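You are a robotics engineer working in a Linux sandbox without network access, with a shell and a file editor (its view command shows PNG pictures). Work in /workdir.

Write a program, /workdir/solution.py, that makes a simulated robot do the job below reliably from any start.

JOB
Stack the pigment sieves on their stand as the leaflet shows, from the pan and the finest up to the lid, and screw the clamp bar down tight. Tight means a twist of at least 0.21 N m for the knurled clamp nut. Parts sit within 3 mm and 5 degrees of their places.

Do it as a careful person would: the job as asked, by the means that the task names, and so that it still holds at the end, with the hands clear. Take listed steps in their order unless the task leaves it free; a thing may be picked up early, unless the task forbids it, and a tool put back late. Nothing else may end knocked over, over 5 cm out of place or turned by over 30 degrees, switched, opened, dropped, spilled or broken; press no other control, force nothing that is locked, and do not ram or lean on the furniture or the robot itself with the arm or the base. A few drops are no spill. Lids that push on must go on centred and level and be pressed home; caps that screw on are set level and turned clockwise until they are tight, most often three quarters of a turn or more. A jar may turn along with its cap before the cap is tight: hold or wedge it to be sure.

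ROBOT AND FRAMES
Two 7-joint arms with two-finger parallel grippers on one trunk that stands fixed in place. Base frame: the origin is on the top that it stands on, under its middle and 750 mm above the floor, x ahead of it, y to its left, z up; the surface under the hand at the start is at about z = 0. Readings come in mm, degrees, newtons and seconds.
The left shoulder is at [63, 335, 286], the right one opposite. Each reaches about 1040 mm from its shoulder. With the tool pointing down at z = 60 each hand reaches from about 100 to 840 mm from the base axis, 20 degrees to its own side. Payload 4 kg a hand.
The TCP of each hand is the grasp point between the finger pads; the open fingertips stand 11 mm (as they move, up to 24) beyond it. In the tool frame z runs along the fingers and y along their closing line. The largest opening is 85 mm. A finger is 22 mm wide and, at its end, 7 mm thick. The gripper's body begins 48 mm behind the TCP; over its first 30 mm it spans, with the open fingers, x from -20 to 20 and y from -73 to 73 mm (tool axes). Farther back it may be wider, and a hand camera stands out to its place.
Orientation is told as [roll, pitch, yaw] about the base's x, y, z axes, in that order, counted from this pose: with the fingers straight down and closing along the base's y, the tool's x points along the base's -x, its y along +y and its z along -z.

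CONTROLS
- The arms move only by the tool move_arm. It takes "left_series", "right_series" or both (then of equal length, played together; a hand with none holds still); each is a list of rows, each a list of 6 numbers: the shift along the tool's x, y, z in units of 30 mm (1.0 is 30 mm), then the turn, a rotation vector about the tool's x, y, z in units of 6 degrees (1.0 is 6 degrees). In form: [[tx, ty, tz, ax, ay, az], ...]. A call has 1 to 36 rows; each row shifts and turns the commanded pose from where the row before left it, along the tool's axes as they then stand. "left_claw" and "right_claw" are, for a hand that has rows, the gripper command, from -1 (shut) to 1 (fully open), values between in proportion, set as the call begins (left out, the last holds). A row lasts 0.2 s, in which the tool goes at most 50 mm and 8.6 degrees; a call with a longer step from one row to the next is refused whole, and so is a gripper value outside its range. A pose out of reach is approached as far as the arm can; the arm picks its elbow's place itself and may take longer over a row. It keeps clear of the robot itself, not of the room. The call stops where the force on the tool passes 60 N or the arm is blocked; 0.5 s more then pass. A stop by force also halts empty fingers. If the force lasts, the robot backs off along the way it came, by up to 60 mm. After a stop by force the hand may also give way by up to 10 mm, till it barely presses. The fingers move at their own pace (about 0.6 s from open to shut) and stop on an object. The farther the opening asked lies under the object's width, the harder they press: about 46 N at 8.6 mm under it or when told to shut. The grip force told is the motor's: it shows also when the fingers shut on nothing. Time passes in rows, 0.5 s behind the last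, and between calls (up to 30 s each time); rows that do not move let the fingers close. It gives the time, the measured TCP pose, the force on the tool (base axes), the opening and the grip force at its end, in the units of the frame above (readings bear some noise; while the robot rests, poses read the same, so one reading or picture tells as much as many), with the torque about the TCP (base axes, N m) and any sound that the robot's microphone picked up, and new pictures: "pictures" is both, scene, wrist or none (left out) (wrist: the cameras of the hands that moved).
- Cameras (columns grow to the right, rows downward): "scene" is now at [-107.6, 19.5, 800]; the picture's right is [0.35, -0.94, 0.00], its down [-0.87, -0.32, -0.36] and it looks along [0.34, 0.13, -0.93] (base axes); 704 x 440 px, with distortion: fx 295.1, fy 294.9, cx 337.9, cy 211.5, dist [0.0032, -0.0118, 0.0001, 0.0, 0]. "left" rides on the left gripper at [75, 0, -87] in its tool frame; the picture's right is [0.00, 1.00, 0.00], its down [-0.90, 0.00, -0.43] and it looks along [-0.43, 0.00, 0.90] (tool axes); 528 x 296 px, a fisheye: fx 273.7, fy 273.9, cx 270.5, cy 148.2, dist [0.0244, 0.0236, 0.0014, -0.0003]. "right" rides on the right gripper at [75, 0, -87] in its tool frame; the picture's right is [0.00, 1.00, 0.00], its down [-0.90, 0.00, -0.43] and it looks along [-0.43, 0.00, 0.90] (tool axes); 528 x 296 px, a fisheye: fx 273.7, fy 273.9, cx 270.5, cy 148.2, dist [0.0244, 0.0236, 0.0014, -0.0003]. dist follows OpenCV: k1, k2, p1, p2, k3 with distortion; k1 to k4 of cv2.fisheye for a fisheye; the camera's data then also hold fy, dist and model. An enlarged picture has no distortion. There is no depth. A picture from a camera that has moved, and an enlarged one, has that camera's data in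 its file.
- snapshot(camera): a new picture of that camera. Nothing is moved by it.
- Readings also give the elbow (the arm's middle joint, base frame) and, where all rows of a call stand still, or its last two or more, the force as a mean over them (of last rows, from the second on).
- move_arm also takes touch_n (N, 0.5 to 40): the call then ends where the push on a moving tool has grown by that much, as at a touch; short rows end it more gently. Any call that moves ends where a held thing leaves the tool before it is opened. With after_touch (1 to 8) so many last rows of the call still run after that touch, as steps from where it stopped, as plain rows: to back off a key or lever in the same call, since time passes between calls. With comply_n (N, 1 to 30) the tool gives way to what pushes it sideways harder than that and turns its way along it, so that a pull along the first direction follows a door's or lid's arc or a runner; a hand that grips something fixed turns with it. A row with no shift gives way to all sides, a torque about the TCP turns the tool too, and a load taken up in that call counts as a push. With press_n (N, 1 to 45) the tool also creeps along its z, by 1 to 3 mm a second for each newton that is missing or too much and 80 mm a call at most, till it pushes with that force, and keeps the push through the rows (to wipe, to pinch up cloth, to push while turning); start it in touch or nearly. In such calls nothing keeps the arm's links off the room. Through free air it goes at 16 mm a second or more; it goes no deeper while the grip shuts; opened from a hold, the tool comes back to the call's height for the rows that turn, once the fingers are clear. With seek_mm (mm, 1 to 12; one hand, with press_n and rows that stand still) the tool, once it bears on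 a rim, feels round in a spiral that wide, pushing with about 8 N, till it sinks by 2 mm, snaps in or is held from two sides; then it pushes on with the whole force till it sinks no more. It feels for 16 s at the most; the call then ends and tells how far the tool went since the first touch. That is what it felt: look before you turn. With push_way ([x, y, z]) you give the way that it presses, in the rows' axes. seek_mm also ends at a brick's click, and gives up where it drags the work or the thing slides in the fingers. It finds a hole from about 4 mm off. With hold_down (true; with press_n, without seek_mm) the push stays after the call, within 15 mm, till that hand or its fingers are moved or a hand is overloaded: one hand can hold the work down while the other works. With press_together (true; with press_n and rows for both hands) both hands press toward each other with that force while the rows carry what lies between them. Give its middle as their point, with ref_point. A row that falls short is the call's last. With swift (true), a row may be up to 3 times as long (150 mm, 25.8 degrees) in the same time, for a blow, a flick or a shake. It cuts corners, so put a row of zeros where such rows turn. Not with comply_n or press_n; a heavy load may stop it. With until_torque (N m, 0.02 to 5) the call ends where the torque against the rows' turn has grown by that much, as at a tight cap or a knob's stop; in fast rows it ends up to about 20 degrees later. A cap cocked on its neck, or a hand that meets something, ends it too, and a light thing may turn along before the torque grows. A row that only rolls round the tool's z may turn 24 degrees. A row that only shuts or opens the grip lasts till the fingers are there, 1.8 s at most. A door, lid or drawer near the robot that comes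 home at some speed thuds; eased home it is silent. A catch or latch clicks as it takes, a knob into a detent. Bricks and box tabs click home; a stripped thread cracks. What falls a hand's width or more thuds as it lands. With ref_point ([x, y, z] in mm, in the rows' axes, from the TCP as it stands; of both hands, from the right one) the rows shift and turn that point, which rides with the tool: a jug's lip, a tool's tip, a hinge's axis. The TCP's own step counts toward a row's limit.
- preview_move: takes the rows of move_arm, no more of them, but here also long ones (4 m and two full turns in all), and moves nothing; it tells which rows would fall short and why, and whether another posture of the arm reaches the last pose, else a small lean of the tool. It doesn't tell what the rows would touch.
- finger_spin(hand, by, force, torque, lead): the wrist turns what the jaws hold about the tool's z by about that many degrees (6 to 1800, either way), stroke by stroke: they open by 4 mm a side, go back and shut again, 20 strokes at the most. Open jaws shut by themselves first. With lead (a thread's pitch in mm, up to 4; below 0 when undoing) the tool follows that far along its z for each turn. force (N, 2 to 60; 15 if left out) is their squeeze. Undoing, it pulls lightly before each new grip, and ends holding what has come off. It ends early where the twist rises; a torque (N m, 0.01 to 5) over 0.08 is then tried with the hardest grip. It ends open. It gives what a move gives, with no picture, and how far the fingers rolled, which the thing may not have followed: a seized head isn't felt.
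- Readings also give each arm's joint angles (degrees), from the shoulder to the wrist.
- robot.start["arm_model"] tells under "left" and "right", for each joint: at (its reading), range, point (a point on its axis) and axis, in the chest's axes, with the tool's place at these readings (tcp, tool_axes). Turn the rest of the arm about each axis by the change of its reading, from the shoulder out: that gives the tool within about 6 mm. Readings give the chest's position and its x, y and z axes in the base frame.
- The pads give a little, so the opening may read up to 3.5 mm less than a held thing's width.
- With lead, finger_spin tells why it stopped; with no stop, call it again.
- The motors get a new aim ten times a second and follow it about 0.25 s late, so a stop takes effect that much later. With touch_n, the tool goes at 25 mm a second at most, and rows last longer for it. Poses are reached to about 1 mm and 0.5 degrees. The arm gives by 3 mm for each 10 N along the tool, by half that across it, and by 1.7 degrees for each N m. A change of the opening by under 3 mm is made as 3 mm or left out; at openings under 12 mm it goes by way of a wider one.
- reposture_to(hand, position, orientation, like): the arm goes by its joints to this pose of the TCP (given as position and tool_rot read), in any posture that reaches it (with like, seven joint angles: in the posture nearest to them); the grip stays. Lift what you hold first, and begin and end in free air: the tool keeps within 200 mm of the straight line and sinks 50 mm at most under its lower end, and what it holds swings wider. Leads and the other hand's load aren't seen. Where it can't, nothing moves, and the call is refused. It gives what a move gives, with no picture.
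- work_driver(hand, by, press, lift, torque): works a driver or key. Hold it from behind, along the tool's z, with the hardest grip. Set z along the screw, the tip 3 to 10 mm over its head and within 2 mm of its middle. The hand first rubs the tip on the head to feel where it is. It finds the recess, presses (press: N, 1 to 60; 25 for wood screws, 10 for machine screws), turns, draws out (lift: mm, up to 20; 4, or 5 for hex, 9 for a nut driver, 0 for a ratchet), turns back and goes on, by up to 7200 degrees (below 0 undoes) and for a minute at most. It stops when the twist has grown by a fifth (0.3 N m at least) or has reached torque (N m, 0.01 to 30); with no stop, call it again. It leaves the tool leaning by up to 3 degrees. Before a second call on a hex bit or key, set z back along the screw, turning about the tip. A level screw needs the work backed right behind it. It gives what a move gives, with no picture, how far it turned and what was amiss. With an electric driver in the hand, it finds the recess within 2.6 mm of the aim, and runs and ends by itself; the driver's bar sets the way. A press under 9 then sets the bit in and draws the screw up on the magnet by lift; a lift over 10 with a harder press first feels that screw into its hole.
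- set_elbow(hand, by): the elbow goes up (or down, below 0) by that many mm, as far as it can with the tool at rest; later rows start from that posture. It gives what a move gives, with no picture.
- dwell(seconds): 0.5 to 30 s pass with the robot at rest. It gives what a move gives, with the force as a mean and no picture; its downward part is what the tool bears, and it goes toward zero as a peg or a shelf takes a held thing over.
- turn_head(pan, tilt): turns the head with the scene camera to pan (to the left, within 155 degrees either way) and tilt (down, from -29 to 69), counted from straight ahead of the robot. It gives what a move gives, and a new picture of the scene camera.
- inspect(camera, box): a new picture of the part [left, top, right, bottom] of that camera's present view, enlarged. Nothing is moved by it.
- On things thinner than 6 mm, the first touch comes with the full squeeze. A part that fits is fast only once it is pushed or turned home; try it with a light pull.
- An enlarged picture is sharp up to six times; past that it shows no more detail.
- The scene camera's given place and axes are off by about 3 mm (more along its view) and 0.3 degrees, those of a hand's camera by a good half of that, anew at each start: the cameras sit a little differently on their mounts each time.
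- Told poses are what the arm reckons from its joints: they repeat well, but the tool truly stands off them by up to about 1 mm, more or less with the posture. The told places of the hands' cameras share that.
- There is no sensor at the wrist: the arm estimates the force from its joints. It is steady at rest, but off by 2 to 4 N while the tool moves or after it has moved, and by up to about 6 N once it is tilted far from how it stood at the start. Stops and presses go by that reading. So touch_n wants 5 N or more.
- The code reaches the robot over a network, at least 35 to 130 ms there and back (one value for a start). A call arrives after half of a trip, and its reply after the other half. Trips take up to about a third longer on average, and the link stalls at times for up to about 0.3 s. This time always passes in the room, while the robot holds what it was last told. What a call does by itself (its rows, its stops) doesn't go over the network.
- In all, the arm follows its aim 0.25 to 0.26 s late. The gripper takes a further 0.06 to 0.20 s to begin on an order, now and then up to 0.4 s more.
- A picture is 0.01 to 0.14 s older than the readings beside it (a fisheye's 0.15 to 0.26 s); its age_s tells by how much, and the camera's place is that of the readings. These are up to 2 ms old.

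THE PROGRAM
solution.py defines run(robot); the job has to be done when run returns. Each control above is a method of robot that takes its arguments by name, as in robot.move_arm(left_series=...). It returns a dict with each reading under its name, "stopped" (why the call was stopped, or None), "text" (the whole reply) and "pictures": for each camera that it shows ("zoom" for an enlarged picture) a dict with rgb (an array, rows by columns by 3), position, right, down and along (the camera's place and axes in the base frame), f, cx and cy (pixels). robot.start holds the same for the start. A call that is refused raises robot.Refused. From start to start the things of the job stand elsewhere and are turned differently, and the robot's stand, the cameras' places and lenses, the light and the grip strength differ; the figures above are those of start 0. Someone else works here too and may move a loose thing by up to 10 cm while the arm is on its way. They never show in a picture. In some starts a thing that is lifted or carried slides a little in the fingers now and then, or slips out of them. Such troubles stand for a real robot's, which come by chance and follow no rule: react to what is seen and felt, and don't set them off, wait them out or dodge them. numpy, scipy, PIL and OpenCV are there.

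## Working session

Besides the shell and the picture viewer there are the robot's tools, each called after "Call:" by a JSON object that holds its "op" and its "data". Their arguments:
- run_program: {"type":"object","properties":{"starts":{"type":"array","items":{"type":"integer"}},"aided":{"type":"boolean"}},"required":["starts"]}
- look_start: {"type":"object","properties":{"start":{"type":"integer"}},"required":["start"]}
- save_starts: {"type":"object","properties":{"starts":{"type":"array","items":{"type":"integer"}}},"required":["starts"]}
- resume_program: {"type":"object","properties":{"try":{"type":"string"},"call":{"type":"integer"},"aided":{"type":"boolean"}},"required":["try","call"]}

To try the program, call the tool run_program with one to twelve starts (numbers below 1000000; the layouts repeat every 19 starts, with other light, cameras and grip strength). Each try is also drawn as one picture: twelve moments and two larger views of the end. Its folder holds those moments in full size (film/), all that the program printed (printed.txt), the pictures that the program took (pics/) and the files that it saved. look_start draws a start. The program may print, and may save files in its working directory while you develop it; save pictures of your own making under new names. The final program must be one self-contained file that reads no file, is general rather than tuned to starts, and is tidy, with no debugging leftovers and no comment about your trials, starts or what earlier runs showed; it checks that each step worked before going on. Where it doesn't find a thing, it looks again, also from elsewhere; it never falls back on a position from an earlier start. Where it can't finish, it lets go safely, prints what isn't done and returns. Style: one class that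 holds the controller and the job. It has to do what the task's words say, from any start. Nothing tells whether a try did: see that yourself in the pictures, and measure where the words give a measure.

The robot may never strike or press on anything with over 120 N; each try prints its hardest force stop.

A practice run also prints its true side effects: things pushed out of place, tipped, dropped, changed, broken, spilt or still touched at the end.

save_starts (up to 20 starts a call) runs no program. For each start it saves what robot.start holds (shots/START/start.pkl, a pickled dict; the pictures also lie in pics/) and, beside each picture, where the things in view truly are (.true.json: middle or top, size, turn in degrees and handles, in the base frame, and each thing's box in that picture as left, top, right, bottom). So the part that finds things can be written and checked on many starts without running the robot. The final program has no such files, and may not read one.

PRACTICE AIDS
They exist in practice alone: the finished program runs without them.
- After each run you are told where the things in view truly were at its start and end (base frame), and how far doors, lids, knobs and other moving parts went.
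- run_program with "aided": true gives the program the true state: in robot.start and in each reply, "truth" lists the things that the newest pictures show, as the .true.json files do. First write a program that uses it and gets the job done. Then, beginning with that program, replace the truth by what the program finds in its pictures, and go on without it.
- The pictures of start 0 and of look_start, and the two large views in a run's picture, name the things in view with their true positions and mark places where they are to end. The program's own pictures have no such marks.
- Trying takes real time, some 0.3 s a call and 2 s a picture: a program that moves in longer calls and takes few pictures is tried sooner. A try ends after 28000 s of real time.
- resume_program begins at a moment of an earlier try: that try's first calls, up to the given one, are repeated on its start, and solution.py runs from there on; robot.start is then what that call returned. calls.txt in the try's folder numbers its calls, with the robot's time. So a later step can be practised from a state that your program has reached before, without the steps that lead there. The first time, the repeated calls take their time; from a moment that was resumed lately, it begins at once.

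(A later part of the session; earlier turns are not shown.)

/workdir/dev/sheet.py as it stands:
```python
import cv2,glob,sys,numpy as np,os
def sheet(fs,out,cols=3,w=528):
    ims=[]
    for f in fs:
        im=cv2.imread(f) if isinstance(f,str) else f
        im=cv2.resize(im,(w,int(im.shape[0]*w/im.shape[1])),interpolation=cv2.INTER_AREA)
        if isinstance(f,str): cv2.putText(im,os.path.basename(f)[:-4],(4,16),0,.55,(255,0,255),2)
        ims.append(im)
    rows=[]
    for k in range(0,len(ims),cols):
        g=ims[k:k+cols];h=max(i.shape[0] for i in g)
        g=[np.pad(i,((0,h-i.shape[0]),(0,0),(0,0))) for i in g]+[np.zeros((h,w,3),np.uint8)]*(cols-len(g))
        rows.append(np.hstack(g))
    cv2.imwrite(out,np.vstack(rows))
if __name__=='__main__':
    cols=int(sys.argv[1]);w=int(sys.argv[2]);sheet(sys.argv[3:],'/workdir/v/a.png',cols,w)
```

Call:
{"op": "run_program", "data": {"starts": [247,248,249,250,251,252,253,254,255,256,257,258]}}

```text
start 247: the program ran to its end; ended at 887 s after 415 calls; force stops 0; side effects: none; picture: runs/029_start247/film.png
truly, at the start (base frame, mm): steel pan middle [440.0, -171.0, 27.0], turned -32.0 degrees; blue test sieve middle [299.0, 348.0, 25.0], turned 178.0 degrees; green test sieve middle [478.0, -305.0, 25.0], turned 174.0 degrees; yellow test sieve middle [333.0, 192.0, 25.0], turned 13.0 degrees; orange test sieve middle [259.0, -199.0, 25.0], turned -46.0 degrees; red test sieve middle [446.0, 295.0, 25.0], turned 177.0 degrees; sieve lid middle [234.0, 247.0, 22.0], turned -26.0 degrees; clamp bar middle [187.0, 92.0, 15.0], turned 140.0 degrees; knurled clamp nut middle [186.0, -254.0, 12.0], turned 93.0 degrees; knurled clamp nut middle [249.0, -306.0, 18.0], turned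 135.0 degrees; pigment sieves leaflet middle [657.0, 17.0, 133.0], turned -103.0 degrees; sieve stand middle [330.0, 50.0, 110.0], turned -90.0 degrees; wet room sliding door middle [559.0, -773.0, 311.0], slid to 1060.0 (shut 0.0, open 1060.0); pigment sieves work board middle [345.0, 50.0, 5.0], turned -90.0 degrees
truly, at the end (base frame, mm): steel pan middle [330.0, 50.0, 41.0], turned -32.0 degrees; blue test sieve middle [330.0, 49.0, 65.0], turned 128.0 degrees; green test sieve middle [330.0, 49.0, 86.0], turned -140.0 degrees; yellow test sieve middle [330.0, 49.0, 108.0], turned -4.0 degrees; orange test sieve middle [331.0, 49.0, 130.0], turned -9.0 degrees; red test sieve middle [331.0, 49.0, 152.0], turned 143.0 degrees; sieve lid middle [331.0, 50.0, 171.0], turned -42.0 degrees; clamp bar middle [331.0, 50.0, 190.0], turned 90.0 degrees; knurled clamp nut middle [330.0, 110.0, 203.0], turned 84.0 degrees; knurled clamp nut middle [330.0, -10.0, 203.0], turned 161.0 degrees; wet room sliding door middle [559.0, -773.0, 311.0], slid to 1060.0 (shut 0.0, open 1060.0)
truly, parts that move: wet room sliding door slides from 0 (shut) to 1060 (open) mm: 1060 at the start, 1060 to 1060 on the way, 1060 at the end
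The sieves are stacked and both clamp nuts are tight.

start 248: the program ran to its end; ended at 843 s after 371 calls; force stops 0; side effects: none; picture: runs/029_start248/film.png
truly, at the start (base frame, mm): steel pan middle [441.0, -119.0, 27.0], turned -50.0 degrees; blue test sieve middle [222.0, 236.0, 25.0], turned 108.0 degrees; green test sieve middle [205.0, -256.0, 25.0], turned 8.0 degrees; yellow test sieve middle [451.0, 45.0, 25.0], turned 102.0 degrees; orange test sieve middle [506.0, -373.0, 21.0], turned -177.0 degrees; red test sieve middle [209.0, 76.0, 25.0], turned -36.0 degrees; sieve lid middle [309.0, 309.0, 22.0], turned -1.0 degrees; clamp bar middle [206.0, -129.0, 17.0], turned -63.0 degrees; knurled clamp nut middle [373.0, -389.0, 18.0], turned -116.0 degrees; knurled clamp nut middle [361.0, -303.0, 18.0], turned -29.0 degrees; pigment sieves leaflet middle [652.0, 12.0, 133.0], turned -100.0 degrees; sieve stand middle [330.0, -50.0, 110.0], turned -90.0 degrees; pigment sieves work board middle [345.0, -50.0, 5.0], turned -90.0 degrees
truly, at the end (base frame, mm): steel pan middle [330.0, -50.0, 41.0], turned -54.0 degrees; blue test sieve middle [331.0, -50.0, 65.0], turned 73.0 degrees; green test sieve middle [331.0, -50.0, 86.0], turned 15.0 degrees; yellow test sieve middle [331.0, -50.0, 108.0], turned 85.0 degrees; orange test sieve middle [331.0, -50.0, 130.0], turned -132.0 degrees; red test sieve middle [331.0, -50.0, 152.0], turned -28.0 degrees; sieve lid middle [331.0, -50.0, 171.0], turned -41.0 degrees; clamp bar middle [330.0, -51.0, 190.0], turned -90.0 degrees; knurled clamp nut middle [330.0, 10.0, 203.0], turned -74.0 degrees; knurled clamp nut middle [330.0, -110.0, 203.0], turned -3.0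 degrees; folded blue t-shirt middle [523.0, 699.0, 31.0], turned -89.0 degrees
The sieves are stacked and both clamp nuts are tight.

start 249: the program ran to its end; ended at 855 s after 370 calls; force stops 0; side effects: none; picture: runs/029_start249/film.png
truly, at the start (base frame, mm): steel pan middle [387.0, 191.0, 27.0], turned 138.0 degrees; blue test sieve middle [599.0, -251.0, 25.0], turned 1.0 degrees; green test sieve middle [413.0, 343.0, 25.0], turned 39.0 degrees; yellow test sieve middle [397.0, 74.0, 25.0], turned -55.0 degrees; orange test sieve middle [663.0, -91.0, 22.0], turned 91.0 degrees; red test sieve middle [594.0, -180.0, 25.0], turned -82.0 degrees; sieve lid middle [509.0, -367.0, 20.0], turned -169.0 degrees; clamp bar middle [602.0, 1.0, 17.0], turned -89.0 degrees; knurled clamp nut middle [494.0, 353.0, 18.0], turned -162.0 degrees; knurled clamp nut middle [596.0, 274.0, 18.0], turned -126.0 degrees; sieve stand middle [520.0, 0.0, 110.0], turned 90.0 degrees; pigment sieves leaflet middle [198.0, -54.0, 133.0], turned 88.0 degrees; pigment sieves work board middle [505.0, 0.0, 5.0], turned 90.0 degrees
truly, at the end (base frame, mm): steel pan middle [520.0, 0.0, 41.0], turned 138.0 degrees; blue test sieve middle [520.0, 0.0, 65.0], turned -14.0 degrees; green test sieve middle [520.0, 0.0, 86.0], turned -7.0 degrees; yellow test sieve middle [521.0, 0.0, 108.0], turned -54.0 degrees; orange test sieve middle [521.0, 0.0, 130.0], turned 135.0 degrees; red test sieve middle [520.0, 0.0, 152.0], turned -60.0 degrees; sieve lid middle [520.0, 0.0, 171.0], turned -41.0 degrees; clamp bar middle [520.0, 0.0, 190.0], turned -90.0 degrees; knurled clamp nut middle [520.0, 60.0, 203.0], turned 160.0 degrees; knurled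 clamp nut middle [520.0, -60.0, 203.0], turned -176.0 degrees
The sieves are stacked and both clamp nuts are tight.

start 250: the program ran to its end; ended at 908 s after 416 calls; force stops 0; side effects: none; picture: runs/029_start250/film.png
truly, at the start (base frame, mm): steel pan middle [361.0, 8.0, 27.0], turned -97.0 degrees; blue test sieve middle [231.0, 469.0, 25.0], turned 72.0 degrees; green test sieve middle [321.0, -121.0, 25.0], turned 30.0 degrees; yellow test sieve middle [444.0, 248.0, 25.0], turned 10.0 degrees; orange test sieve middle [210.0, -31.0, 25.0], turned -149.0 degrees; red test sieve middle [364.0, 499.0, 25.0], turned -81.0 degrees; sieve lid middle [182.0, 307.0, 18.0], turned 70.0 degrees; clamp bar middle [185.0, 116.0, 15.0], turned -10.0 degrees; knurled clamp nut middle [419.0, -225.0, 7.0], turned -63.0 degrees; knurled clamp nut middle [184.0, -100.0, 10.0], turned -12.0 degrees; pigment sieves leaflet middle [638.0, 167.0, 133.0], turned -95.0 degrees; sieve stand middle [330.0, 150.0, 110.0], turned -90.0 degrees; pigment sieves work board middle [345.0, 150.0, 5.0], turned -90.0 degrees
truly, at the end (base frame, mm): steel pan middle [330.0, 150.0, 41.0], turned -81.0 degrees; blue test sieve middle [330.0, 150.0, 65.0], turned -14.0 degrees; green test sieve middle [330.0, 150.0, 86.0], turned 39.0 degrees; yellow test sieve middle [330.0, 150.0, 108.0], turned -22.0 degrees; orange test sieve middle [330.0, 150.0, 130.0], turned -159.0 degrees; red test sieve middle [329.0, 150.0, 152.0], turned -145.0 degrees; sieve lid middle [329.0, 150.0, 171.0], turned 19.0 degrees; clamp bar middle [331.0, 150.0, 190.0], turned -90.0 degrees; knurled clamp nut middle [330.0, 210.0, 203.0], turned -111.0 degrees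; knurled clamp nut middle [330.0, 90.0, 203.0], turned 2.0 degrees; wet room sliding door middle [560.0, -673.0, 311.0], slid to 1060.0 (shut 0.0, open 1060.0); pigment sieves leaflet middle [638.0, 167.0, 133.0], turned -95.0 degrees
truly, parts that move: wet room sliding door slides from 0 (shut) to 1060 (open) mm: 1060 at the start, 1060 to 1060 on the way, 1060 at the end
The sieves are stacked and both clamp nuts are tight.

start 251: the program ran to its end; ended at 879 s after 387 calls; force stops 0; side effects: none; picture: runs/029_start251/film.png
truly, at the start (base frame, mm): steel pan middle [354.0, -88.0, 27.0], turned 51.0 degrees; blue test sieve middle [183.0, 298.0, 21.0], turned 52.0 degrees; green test sieve middle [296.0, -192.0, 25.0], turned -36.0 degrees; yellow test sieve middle [454.0, 47.0, 25.0], turned -109.0 degrees; orange test sieve middle [291.0, -306.0, 25.0], turned 58.0 degrees; red test sieve middle [297.0, 206.0, 25.0], turned 38.0 degrees; sieve lid middle [185.0, 208.0, 19.0], turned 138.0 degrees; clamp bar middle [183.0, -9.0, 15.0], turned -55.0 degrees; knurled clamp nut middle [381.0, -183.0, 18.0], turned -70.0 degrees; knurled clamp nut middle [207.0, -277.0, 18.0], turned -36.0 degrees; sieve stand middle [330.0, 50.0, 110.0], turned -90.0 degrees; pigment sieves leaflet middle [657.0, 36.0, 133.0], turned -77.0 degrees; pigment sieves work board middle [345.0, 50.0, 5.0], turned -90.0 degrees
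truly, at the end (base frame, mm): steel pan middle [330.0, 50.0, 41.0], turned 33.0 degrees; blue test sieve middle [331.0, 50.0, 65.0], turned 30.0 degrees; green test sieve middle [330.0, 50.0, 86.0], turned -16.0 degrees; yellow test sieve middle [330.0, 50.0, 108.0], turned -125.0 degrees; orange test sieve middle [330.0, 50.0, 130.0], turned 110.0 degrees; red test sieve middle [331.0, 50.0, 152.0], turned 15.0 degrees; sieve lid middle [331.0, 50.0, 171.0], turned 123.0 degrees; clamp bar middle [330.0, 50.0, 190.0], turned -90.0 degrees; knurled clamp nut middle [330.0, -10.0, 203.0], turned -62.0 degrees; knurled clamp nut middle [330.0, 110.0, 203.0], turned -19.0 degrees; wet room sliding door middle [560.0, -773.0, 311.0], slid to 1060.0 (shut 0.0, open 1060.0)
truly, parts that move: wet room sliding door slides from 0 (shut) to 1060 (open) mm: 1060 at the start, 1060 to 1060 on the way, 1060 at the end
The sieves are stacked and both clamp nuts are tight.

start 252: the program ran to its end; ended at 834 s after 401 calls; force stops 0; side effects: none; picture: runs/029_start252/film.png
truly, at the start (base frame, mm): steel pan middle [398.0, 186.0, 27.0], turned -37.0 degrees; blue test sieve middle [560.0, -296.0, 25.0], turned 85.0 degrees; green test sieve middle [430.0, 369.0, 22.0], turned 97.0 degrees; yellow test sieve middle [492.0, -197.0, 25.0], turned -36.0 degrees; orange test sieve middle [598.0, 142.0, 25.0], turned -34.0 degrees; red test sieve middle [663.0, -144.0, 22.0], turned -14.0 degrees; sieve lid middle [376.0, -303.0, 22.0], turned 36.0 degrees; clamp bar middle [645.0, -9.0, 17.0], turned 96.0 degrees; knurled clamp nut middle [644.0, 240.0, 18.0], turned 54.0 degrees; knurled clamp nut middle [575.0, 368.0, 12.0],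 turned 103.0 degrees; sieve stand middle [520.0, 0.0, 110.0], turned 90.0 degrees; pigment sieves work board middle [505.0, 0.0, 5.0], turned 90.0 degrees; pigment sieves leaflet middle [222.0, 8.0, 133.0], turned 85.0 degrees
truly, at the end (base frame, mm): steel pan middle [520.0, 0.0, 41.0], turned -37.0 degrees; blue test sieve middle [521.0, 0.0, 65.0], turned 127.0 degrees; green test sieve middle [521.0, 0.0, 86.0], turned -33.0 degrees; yellow test sieve middle [521.0, 0.0, 108.0], turned -11.0 degrees; orange test sieve middle [521.0, 1.0, 130.0], turned -57.0 degrees; red test sieve middle [520.0, 1.0, 152.0], turned 30.0 degrees; sieve lid middle [520.0, 1.0, 171.0], turned 69.0 degrees; clamp bar middle [645.0, -9.0, 17.0], turned 96.0 degrees; knurled clamp nut middle [644.0, 240.0, 18.0], turned 54.0 degrees; knurled clamp nut middle [575.0, 368.0, 12.0], turned 103.0 degrees
Stopped: the clamp bar would not go into its place.
Not done: clamp bar, first clamp nut, second clamp nut.

start 253: the program ran to its end; ended at 817 s after 362 calls; force stops 0; side effects: none; picture: runs/029_start253/film.png
truly, at the start (base frame, mm): steel pan middle [400.0, 67.0, 27.0], turned 129.0 degrees; blue test sieve middle [612.0, -257.0, 25.0], turned -119.0 degrees; green test sieve middle [634.0, 285.0, 25.0], turned -21.0 degrees; yellow test sieve middle [392.0, -116.0, 25.0], turned 67.0 degrees; orange test sieve middle [644.0, 14.0, 25.0], turned -61.0 degrees; red test sieve middle [426.0, -233.0, 25.0], turned -180.0 degrees; sieve lid middle [411.0, -333.0, 22.0], turned 58.0 degrees; clamp bar middle [670.0, 151.0, 13.0], turned -70.0 degrees; knurled clamp nut middle [526.0, 183.0, 18.0], turned -14.0 degrees; knurled clamp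 nut middle [440.0, 253.0, 18.0], turned 37.0 degrees; sieve stand middle [520.0, 0.0, 110.0], turned 90.0 degrees; pigment sieves work board middle [505.0, 0.0, 5.0], turned 90.0 degrees; pigment sieves leaflet middle [203.0, -15.0, 133.0], turned 87.0 degrees
truly, at the end (base frame, mm): steel pan middle [520.0, 0.0, 41.0], turned 148.0 degrees; blue test sieve middle [520.0, 0.0, 65.0], turned -88.0 degrees; green test sieve middle [521.0, 0.0, 86.0], turned -55.0 degrees; yellow test sieve middle [521.0, -1.0, 108.0], turned 78.0 degrees; orange test sieve middle [521.0, 0.0, 130.0], turned -78.0 degrees; red test sieve middle [521.0, 0.0, 152.0], turned -157.0 degrees; sieve lid middle [521.0, 0.0, 171.0], turned 94.0 degrees; clamp bar middle [521.0, 0.0, 190.0], turned -90.0 degrees; knurled clamp nut middle [520.0, -60.0, 203.0], turned -47.0 degrees; knurled clamp nut middle [521.0, 60.0, 203.0], turned 1.0 degrees
The sieves are stacked and both clamp nuts are tight.

start 254: the program ran to its end; ended at 1048 s after 497 calls; force stops 0; side effects: none; picture: runs/029_start254/film.png
truly, at the start (base frame, mm): steel pan middle [434.0, 141.0, 27.0], turned 107.0 degrees; blue test sieve middle [298.0, 401.0, 25.0], turned -49.0 degrees; green test sieve middle [320.0, -217.0, 23.0], turned -96.0 degrees; yellow test sieve middle [457.0, 246.0, 25.0], turned -57.0 degrees; orange test sieve middle [409.0, -156.0, 25.0], turned -72.0 degrees; red test sieve middle [457.0, 378.0, 25.0], turned 146.0 degrees; sieve lid middle [240.0, 300.0, 22.0], turned -54.0 degrees; clamp bar middle [184.0, 174.0, 15.0], turned 11.0 degrees; knurled clamp nut middle [227.0, 34.0, 18.0], turned 80.0 degrees; knurled clamp nut middle [183.0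, -115.0, 9.0], turned 152.0 degrees; pigment sieves leaflet middle [647.0, 175.0, 133.0], turned -92.0 degrees; sieve stand middle [330.0, 150.0, 110.0], turned -90.0 degrees; pigment sieves work board middle [345.0, 150.0, 5.0], turned -90.0 degrees
truly, at the end (base frame, mm): steel pan middle [330.0, 150.0, 41.0], turned 111.0 degrees; blue test sieve middle [330.0, 150.0, 65.0], turned -98.0 degrees; green test sieve middle [330.0, 150.0, 86.0], turned -113.0 degrees; yellow test sieve middle [330.0, 150.0, 108.0], turned -90.0 degrees; orange test sieve middle [330.0, 149.0, 130.0], turned -41.0 degrees; red test sieve middle [330.0, 150.0, 152.0], turned 113.0 degrees; sieve lid middle [329.0, 151.0, 171.0], turned -89.0 degrees; clamp bar middle [329.0, 150.0, 190.0], turned -90.0 degrees; knurled clamp nut middle [330.0, 210.0, 203.0], turned 92.0 degrees; knurled clamp nut middle [330.0, 90.0, 203.0], turned -178.0 degrees; wet room sliding door middle [559.0, -673.0, 311.0], slid to 1060.0 (shut 0.0, open 1060.0); pigment sieves leaflet middle [647.0, 175.0, 133.0], turned -92.0 degrees
truly, parts that move: wet room sliding door slides from 0 (shut) to 1060 (open) mm: 1060 at the start, 1060 to 1060 on the way, 1060 at the end
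The sieves are stacked and both clamp nuts are tight.

start 255: the program ran to its end; ended at 807 s after 354 calls; force stops 0; side effects: none; picture: runs/029_start255/film.png
truly, at the start (base frame, mm): steel pan middle [442.0, -43.0, 27.0], turned 32.0 degrees; blue test sieve middle [185.0, 443.0, 21.0], turned 73.0 degrees; green test sieve middle [228.0, -167.0, 25.0], turned 48.0 degrees; yellow test sieve middle [440.0, 259.0, 25.0], turned -14.0 degrees; orange test sieve middle [467.0, -218.0, 22.0], turned -3.0 degrees; red test sieve middle [348.0, 436.0, 25.0], turned 39.0 degrees; sieve lid middle [197.0, 236.0, 22.0], turned 85.0 degrees; clamp bar middle [189.0, 55.0, 15.0], turned 67.0 degrees; knurled clamp nut middle [398.0, -124.0, 18.0], turned -23.0 degrees; knurled clamp nut middle [338.0, -190.0, 18.0], turned -166.0 degrees; sieve stand middle [330.0, 150.0, 110.0], turned -90.0 degrees; pigment sieves leaflet middle [656.0, 167.0, 133.0], turned -89.0 degrees; pigment sieves work board middle [345.0, 150.0, 5.0], turned -90.0 degrees; wet room sliding door middle [559.0, -673.0, 311.0], slid to 1060.0 (shut 0.0, open 1060.0)
truly, at the end (base frame, mm): steel pan middle [330.0, 150.0, 41.0], turned 17.0 degrees; blue test sieve middle [330.0, 150.0, 65.0], turned 30.0 degrees; green test sieve middle [330.0, 150.0, 86.0], turned 77.0 degrees; yellow test sieve middle [330.0, 150.0, 108.0], turned -46.0 degrees; orange test sieve middle [330.0, 150.0, 130.0], turned 134.0 degrees; red test sieve middle [330.0, 150.0, 152.0], turned -14.0 degrees; sieve lid middle [330.0, 150.0, 171.0], turned 123.0 degrees; clamp bar middle [331.0, 150.0, 190.0], turned 90.0 degrees; knurled clamp nut middle [330.0, 210.0, 203.0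], turned 3.0 degrees; knurled clamp nut middle [330.0, 90.0, 203.0], turned -122.0 degrees; wet room sliding door middle [559.0, -673.0, 311.0], slid to 1060.0 (shut 0.0, open 1060.0); pigment sieves leaflet middle [656.0, 167.0, 133.0], turned -89.0 degrees
truly, parts that move: wet room sliding door slides from 0 (shut) to 1060 (open) mm: 1060 at the start, 1060 to 1060 on the way, 1060 at the end
The sieves are stacked and both clamp nuts are tight.

start 256: the program ran to its end; ended at 817 s after 375 calls; force stops 0; side effects: none; picture: runs/029_start256/film.png
truly, at the start (base frame, mm): steel pan middle [398.0, 106.0, 27.0], turned 6.0 degrees; blue test sieve middle [610.0, -305.0, 25.0], turned -103.0 degrees; green test sieve middle [666.0, 304.0, 21.0], turned 147.0 degrees; yellow test sieve middle [444.0, -129.0, 25.0], turned 11.0 degrees; orange test sieve middle [663.0, 97.0, 22.0], turned 152.0 degrees; red test sieve middle [519.0, -295.0, 25.0], turned -111.0 degrees; sieve lid middle [618.0, -202.0, 22.0], turned -121.0 degrees; clamp bar middle [648.0, -41.0, 17.0], turned 116.0 degrees; knurled clamp nut middle [630.0, 178.0, 18.0], turned -106.0 degrees; knurled clamp nut middle [340.0, 271.0, 14.0], turned -85.0 degrees; sieve stand middle [520.0, 0.0, 110.0], turned 90.0 degrees; pigment sieves work board middle [505.0, 0.0, 5.0], turned 90.0 degrees; pigment sieves leaflet middle [195.0, 40.0, 133.0], turned 90.0 degrees
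truly, at the end (base frame, mm): steel pan middle [520.0, 0.0, 41.0], turned 8.0 degrees; blue test sieve middle [521.0, 0.0, 65.0], turned -62.0 degrees; green test sieve middle [521.0, 0.0, 86.0], turned 101.0 degrees; yellow test sieve middle [521.0, 0.0, 108.0], turned 53.0 degrees; orange test sieve middle [520.0, 0.0, 130.0], turned 115.0 degrees; red test sieve middle [520.0, 0.0, 152.0], turned -74.0 degrees; sieve lid middle [520.0, -1.0, 171.0], turned -103.0 degrees; clamp bar middle [521.0, 0.0, 190.0], turned 90.0 degrees; knurled clamp nut middle [520.0, -60.0, 203.0], turned -144.0 degrees; knurled clamp nut middle [520.0, 60.0, 203.0], turned -122.0 degrees
The sieves are stacked and both clamp nuts are tight.

start 257: the program ran to its end; ended at 847 s after 366 calls; force stops 0; side effects: none; picture: runs/029_start257/film.png
truly, at the start (base frame, mm): steel pan middle [400.0, -105.0, 27.0], turned 104.0 degrees; blue test sieve middle [601.0, -416.0, 25.0], turned -141.0 degrees; green test sieve middle [667.0, 222.0, 21.0], turned -55.0 degrees; yellow test sieve middle [450.0, -239.0, 25.0], turned 146.0 degrees; orange test sieve middle [615.0, 108.0, 25.0], turned -36.0 degrees; red test sieve middle [598.0, -270.0, 25.0], turned -67.0 degrees; sieve lid middle [461.0, -470.0, 19.0], turned 163.0 degrees; clamp bar middle [663.0, -52.0, 15.0], turned -70.0 degrees; knurled clamp nut middle [553.0, 272.0, 9.0], turned -70.0 degrees; knurled clamp nut middle [409.0, 146.0, 18.0], turned 126.0 degrees; sieve stand middle [520.0, -100.0, 110.0], turned 90.0 degrees; pigment sieves work board middle [505.0, -100.0, 5.0], turned 90.0 degrees; pigment sieves leaflet middle [219.0, -27.0, 133.0], turned 92.0 degrees
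truly, at the end (base frame, mm): steel pan middle [520.0, -100.0, 41.0], turned 105.0 degrees; blue test sieve middle [521.0, -100.0, 65.0], turned -83.0 degrees; green test sieve middle [521.0, -100.0, 86.0], turned -102.0 degrees; yellow test sieve middle [521.0, -100.0, 108.0], turned -172.0 degrees; orange test sieve middle [521.0, -100.0, 130.0], turned -56.0 degrees; red test sieve middle [520.0, -100.0, 152.0], turned -34.0 degrees; sieve lid middle [520.0, -100.0, 171.0], turned -82.0 degrees; clamp bar middle [520.0, -101.0, 190.0], turned -90.0 degrees; knurled clamp nut middle [520.0, -40.0, 203.0], turned 142.0 degrees; knurled clamp nut middle [520.0, -160.0, 203.0], turned 74.0 degrees; wet room sliding door middle [290.0, 723.0, 311.0], slid to 1060.0 (shut 0.0, open 1060.0)
truly, parts that move: wet room sliding door slides from 0 (shut) to 1060 (open) mm: 1060 at the start, 1060 to 1060 on the way, 1060 at the end
The sieves are stacked and both clamp nuts are tight.

start 258: the program ran to its end; ended at 810 s after 370 calls; force stops 0; side effects: none; picture: runs/029_start258/film.png
truly, at the start (base frame, mm): steel pan middle [415.0, 82.0, 27.0], turned -103.0 degrees; blue test sieve middle [615.0, -249.0, 25.0], turned -123.0 degrees; green test sieve middle [671.0, 188.0, 20.0], turned 169.0 degrees; yellow test sieve middle [403.0, -53.0, 25.0], turned -138.0 degrees; orange test sieve middle [392.0, 340.0, 25.0], turned 57.0 degrees; red test sieve middle [384.0, -171.0, 25.0], turned 78.0 degrees; sieve lid middle [445.0, -265.0, 20.0], turned 22.0 degrees; clamp bar middle [656.0, -46.0, 16.0], turned 47.0 degrees; knurled clamp nut middle [505.0, 337.0, 18.0], turned 72.0 degrees; knurled clamp nut middle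 [550.0, 434.0, 18.0], turned 105.0 degrees; pigment sieves leaflet middle [212.0, 21.0, 133.0], turned 96.0 degrees; sieve stand middle [520.0, 100.0, 110.0], turned 90.0 degrees; pigment sieves work board middle [505.0, 100.0, 5.0], turned 90.0 degrees
truly, at the end (base frame, mm): steel pan middle [521.0, 101.0, 41.0], turned -88.0 degrees; blue test sieve middle [520.0, 100.0, 65.0], turned 134.0 degrees; green test sieve middle [520.0, 100.0, 86.0], turned 123.0 degrees; yellow test sieve middle [520.0, 100.0, 108.0], turned -138.0 degrees; orange test sieve middle [521.0, 101.0, 130.0], turned 18.0 degrees; red test sieve middle [521.0, 101.0, 152.0], turned 94.0 degrees; sieve lid middle [521.0, 100.0, 171.0], turned 155.0 degrees; clamp bar middle [520.0, 101.0, 190.0], turned 90.0 degrees; knurled clamp nut middle [520.0, 40.0, 203.0], turned 26.0 degrees; knurled clamp nut middle [520.0, 160.0, 203.0], turned 50.0 degrees
The sieves are stacked and both clamp nuts are tight.
```

```bash
cd /workdir && ls runs/029_start252 runs/029_start252/pics | head -30; tail -150 runs/029_start252/calls.txt | cut -c1-220
```

```text
runs/029_start252:
calls.txt
film
film.png
pics
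printed.txt
solution.py

runs/029_start252/pics:
000_left.json
000_left.png
000_right.json
000_right.png
000_scene.json
000_scene.png
009_scene.json
009_scene.png
010_zoom.json
010_zoom.png
011_scene.json
011_scene.png
012_zoom.json
012_zoom.png
013_zoom.json
013_zoom.png
017_zoom.json
017_zoom.png
021_zoom.json
021_zoom.png
024_zoom.json
252 392.9 s inspect
253 406.8 s preview_move
254 410.0 s move_arm
255 410.0 s inspect
256 410.9 s preview_move
257 414.0 s move_arm
258 415.1 s turn_head
259 415.2 s inspect
260 415.3 s inspect
261 429.1 s preview_move
262 432.1 s move_arm
263 432.2 s inspect
264 433.9 s preview_move
265 436.9 s move_arm
266 438.1 s turn_head
267 438.2 s inspect
268 438.3 s inspect
269 451.8 s preview_move
270 454.9 s move_arm
271 455.0 s inspect
272 457.4 s preview_move
273 460.4 s move_arm
274 461.5 s turn_head
275 461.6 s inspect
276 461.6 s inspect
277 474.4 s preview_move
278 477.3 s move_arm
279 477.4 s inspect
280 480.7 s preview_move
281 483.7 s move_arm
282 484.8 s turn_head
283 484.9 s inspect
284 484.9 s inspect
285 497.9 s preview_move
286 501.0 s move_arm
287 501.1 s inspect
288 504.0 s preview_move
289 507.2 s move_arm
290 508.3 s turn_head
291 508.4 s inspect
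292 508.5 s inspect
293 521.8 s preview_move
294 524.7 s move_arm
295 524.8 s inspect
296 526.4 s preview_move
297 529.4 s move_arm
298 530.4 s turn_head
299 530.5 s inspect
300 530.6 s inspect
301 544.3 s preview_move
302 547.4 s move_arm
303 547.5 s inspect
304 550.2 s preview_move
305 553.1 s move_arm
306 554.2 s turn_head
307 554.3 s inspect
308 554.4 s inspect
309 567.9 s preview_move
310 571.1 s move_arm
311 571.1 s inspect
312 571.9 s preview_move
313 575.2 s move_arm
314 576.3 s turn_head
315 576.5 s inspect
316 576.6 s inspect
317 590.3 s preview_move
318 593.2 s move_arm
319 593.3 s inspect
320 595.1 s preview_move
321 598.3 s move_arm
322 599.4 s turn_head
323 599.5 s inspect
324 599.6 s inspect
325 613.6 s preview_move
326 616.9 s move_arm
327 617.0 s inspect
328 617.9 s preview_move
329 621.0 s move_arm
330 622.1 s turn_head
331 622.2 s inspect
332 622.3 s inspect
333 635.9 s preview_move
334 639.8 s move_arm
335 639.9 s inspect
336 640.4 s preview_move
337 644.3 s move_arm
338 645.4 s turn_head
339 645.5 s inspect
340 645.6 s inspect
341 659.6 s preview_move
342 663.6 s move_arm
343 663.6 s inspect
344 664.5 s preview_move
345 667.7 s move_arm
346 668.8 s turn_head
347 668.8 s inspect
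348 668.9 s inspect
349 682.8 s preview_move
350 686.0 s move_arm
351 686.0 s inspect
352 686.8 s preview_move
353 690.8 s move_arm
354 691.8 s turn_head
355 691.9 s inspect
356 692.0 s inspect
357 706.3 s preview_move
358 709.2 s move_arm
359 709.3 s inspect
360 711.5 s preview_move
361 714.4 s move_arm
362 715.5 s turn_head
363 715.6 s inspect
364 715.7 s inspect
365 729.3 s preview_move
366 732.7 s move_arm
367 732.8 s inspect
368 733.6 s preview_move
369 736.8 s move_arm
370 737.9 s turn_head
371 737.9 s inspect
372 738.1 s inspect
373 751.5 s preview_move
374 755.2 s move_arm
375 755.3 s inspect
376 757.6 s preview_move
377 760.7 s move_arm
378 761.8 s turn_head
379 761.8 s inspect
380 761.9 s inspect
381 776.4 s preview_move
382 779.3 s move_arm
383 779.4 s inspect
384 782.7 s preview_move
385 786.4 s move_arm
386 787.5 s turn_head
387 787.6 s inspect
388 787.7 s inspect
389 801.3 s preview_move
390 805.2 s move_arm
391 805.3 s inspect
392 805.9 s preview_move
393 809.8 s move_arm
394 810.9 s turn_head
395 811.0 s inspect
396 811.1 s inspect
397 825.9 s preview_move
398 829.0 s move_arm
399 829.1 s inspect
400 831.4 s preview_move
401 834.4 s move_arm
```

View /workdir/runs/029_start252/film.png

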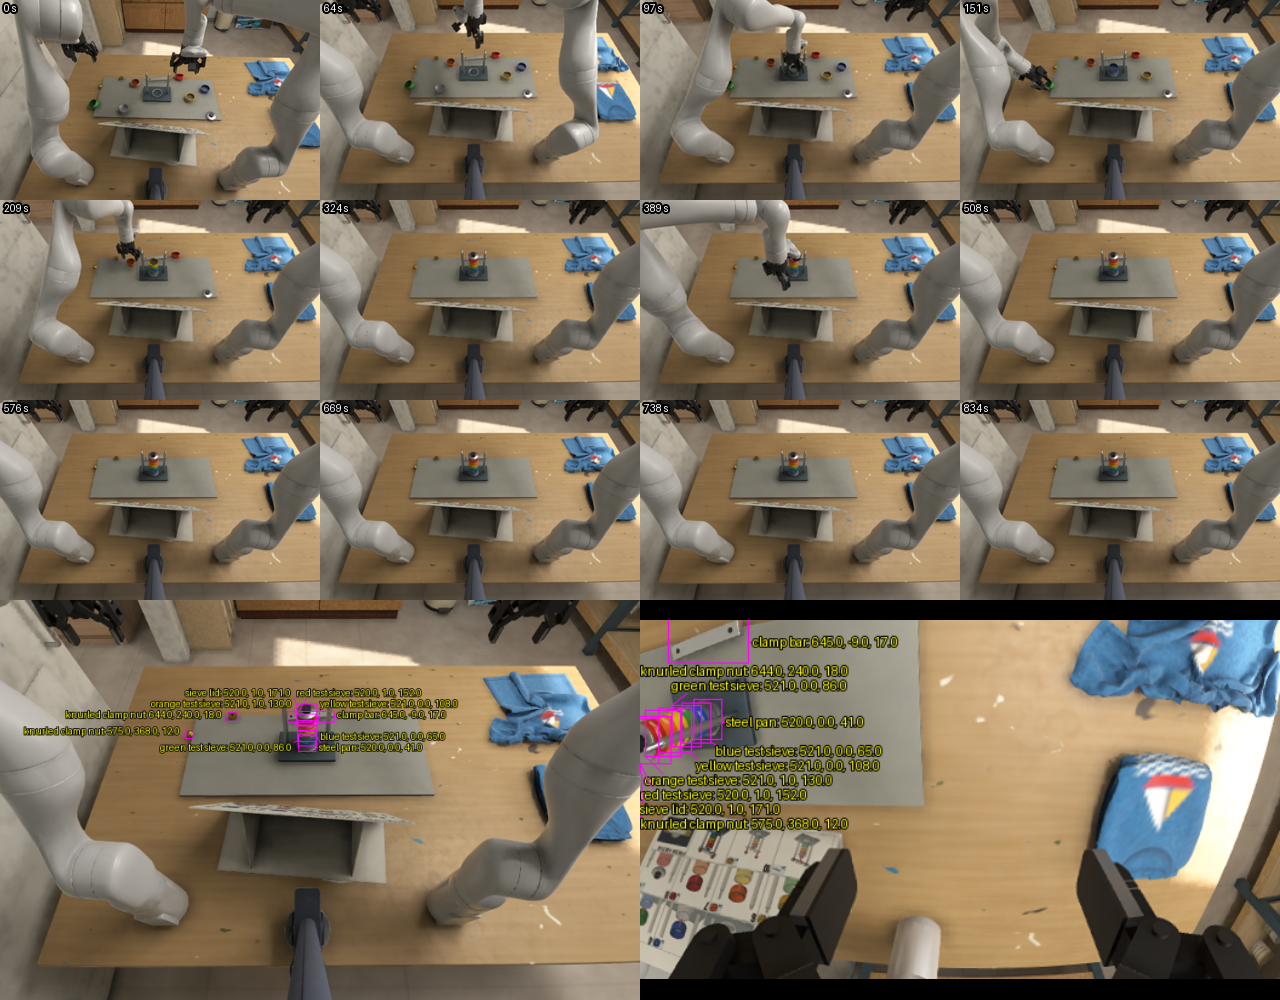

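```bash
cd /workdir && cd runs/029_start252/pics && ls *zoom.png | tr '\n' ' '; cd /workdir; P=runs/029_start252/pics; python3 dev/sheet.py 4 400 $P/012_zoom.png $P/013_zoom.png $(ls $P/2[0-7]*_zoom.png | tail -22); sed -n 195,252p runs/029_start252/calls.txt | tr '\n' ';'
```

```text
010_zoom.png 012_zoom.png 013_zoom.png 017_zoom.png 021_zoom.png 024_zoom.png 030_zoom.png 034_zoom.png 037_zoom.png 042_zoom.png 043_zoom.png 047_zoom.png 049_zoom.png 055_zoom.png 061_zoom.png 070_zoom.png 077_zoom.png 079_zoom.png 086_zoom.png 092_zoom.png 097_zoom.png 105_zoom.png 107_zoom.png 113_zoom.png 119_zoom.png 126_zoom.png 132_zoom.png 135_zoom.png 140_zoom.png 146_zoom.png 151_zoom.png 158_zoom.png 160_zoom.png 166_zoom.png 172_zoom.png 179_zoom.png 186_zoom.png 188_zoom.png 194_zoom.png 197_zoom.png 204_zoom.png 206_zoom.png 212_zoom.png 217_zoom.png 225_zoom.png 230_zoom.png 232_zoom.png 238_zoom.png 243_zoom.png 249_zoom.png 255_zoom.png 260_zoom.png 261_zoom.png 264_zoom.png 269_zoom.png 270_zoom.png 273_zoom.png 278_zoom.png 279_zoom.png 282_zoom.png 287_zoom.png 288_zoom.png 291_zoom.png 296_zoom.png 297_zoom.png 300_zoom.png 304_zoom.png 305_zoom.png 308_zoom.png 312_zoom.png 313_zoom.png 316_zoom.png 320_zoom.png 321_zoom.png 324_zoom.png 328_zoom.png 329_zoom.png 332_zoom.png 336_zoom.png 337_zoom.png 340_zoom.png 344_zoom.png 345_zoom.png 348_zoom.png 352_zoom.png 353_zoom.png 356_zoom.png 360_zoom.png 361_zoom.png 364_zoom.png 368_zoom.png 369_zoom.png 372_zoom.png 376_zoom.png 377_zoom.png 380_zoom.png 384_zoom.png 385_zoom.png 388_zoom.png 392_zoom.png 393_zoom.png 396_zoom.png 400_zoom.png 401_zoom.png 404_zoom.png 408_zoom.png 409_zoom.png 412_zoom.png 416_zoom.png 417_zoom.png 420_zoom.png 424_zoom.png 425_zoom.png 428_zoom.png 432_zoom.png 433_zoom.png 436_zoom.png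 195 281.2 s inspect;196 281.9 s preview_move;197 282.9 s move_arm;198 285.5 s move_arm;199 287.0 s move_arm;200 287.1 s inspect;201 288.9 s move_arm;202 289.0 s inspect;203 290.4 s move_arm;204 293.2 s move_arm;205 294.4 s move_arm;206 295.9 s move_arm;207 296.0 s inspect;208 296.8 s preview_move;209 298.6 s move_arm;210 301.0 s move_arm;211 302.4 s move_arm;212 302.4 s inspect;213 303.8 s move_arm;214 306.5 s move_arm;215 307.5 s move_arm;216 308.7 s move_arm;217 308.7 s inspect;218 312.4 s preview_move;219 313.4 s move_arm;220 316.5 s move_arm;221 316.6 s preview_move;222 319.6 s move_arm;223 319.6 s inspect;224 320.4 s preview_move;225 323.6 s move_arm;226 324.6 s turn_head;227 324.7 s inspect;228 324.8 s inspect;229 337.8 s preview_move;230 340.8 s move_arm;231 340.9 s inspect;232 342.5 s preview_move;233 345.6 s move_arm;234 346.7 s turn_head;235 346.8 s inspect;236 346.8 s inspect;237 359.7 s preview_move;238 362.7 s move_arm;239 362.8 s inspect;240 365.0 s preview_move;241 368.0 s move_arm;242 369.1 s turn_head;243 369.2 s inspect;244 369.3 s inspect;245 382.4 s preview_move;246 385.3 s move_arm;247 385.4 s inspect;248 388.7 s preview_move;249 391.7 s move_arm;250 392.7 s turn_head;251 392.8 s inspect;252 392.9 s inspect;
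```

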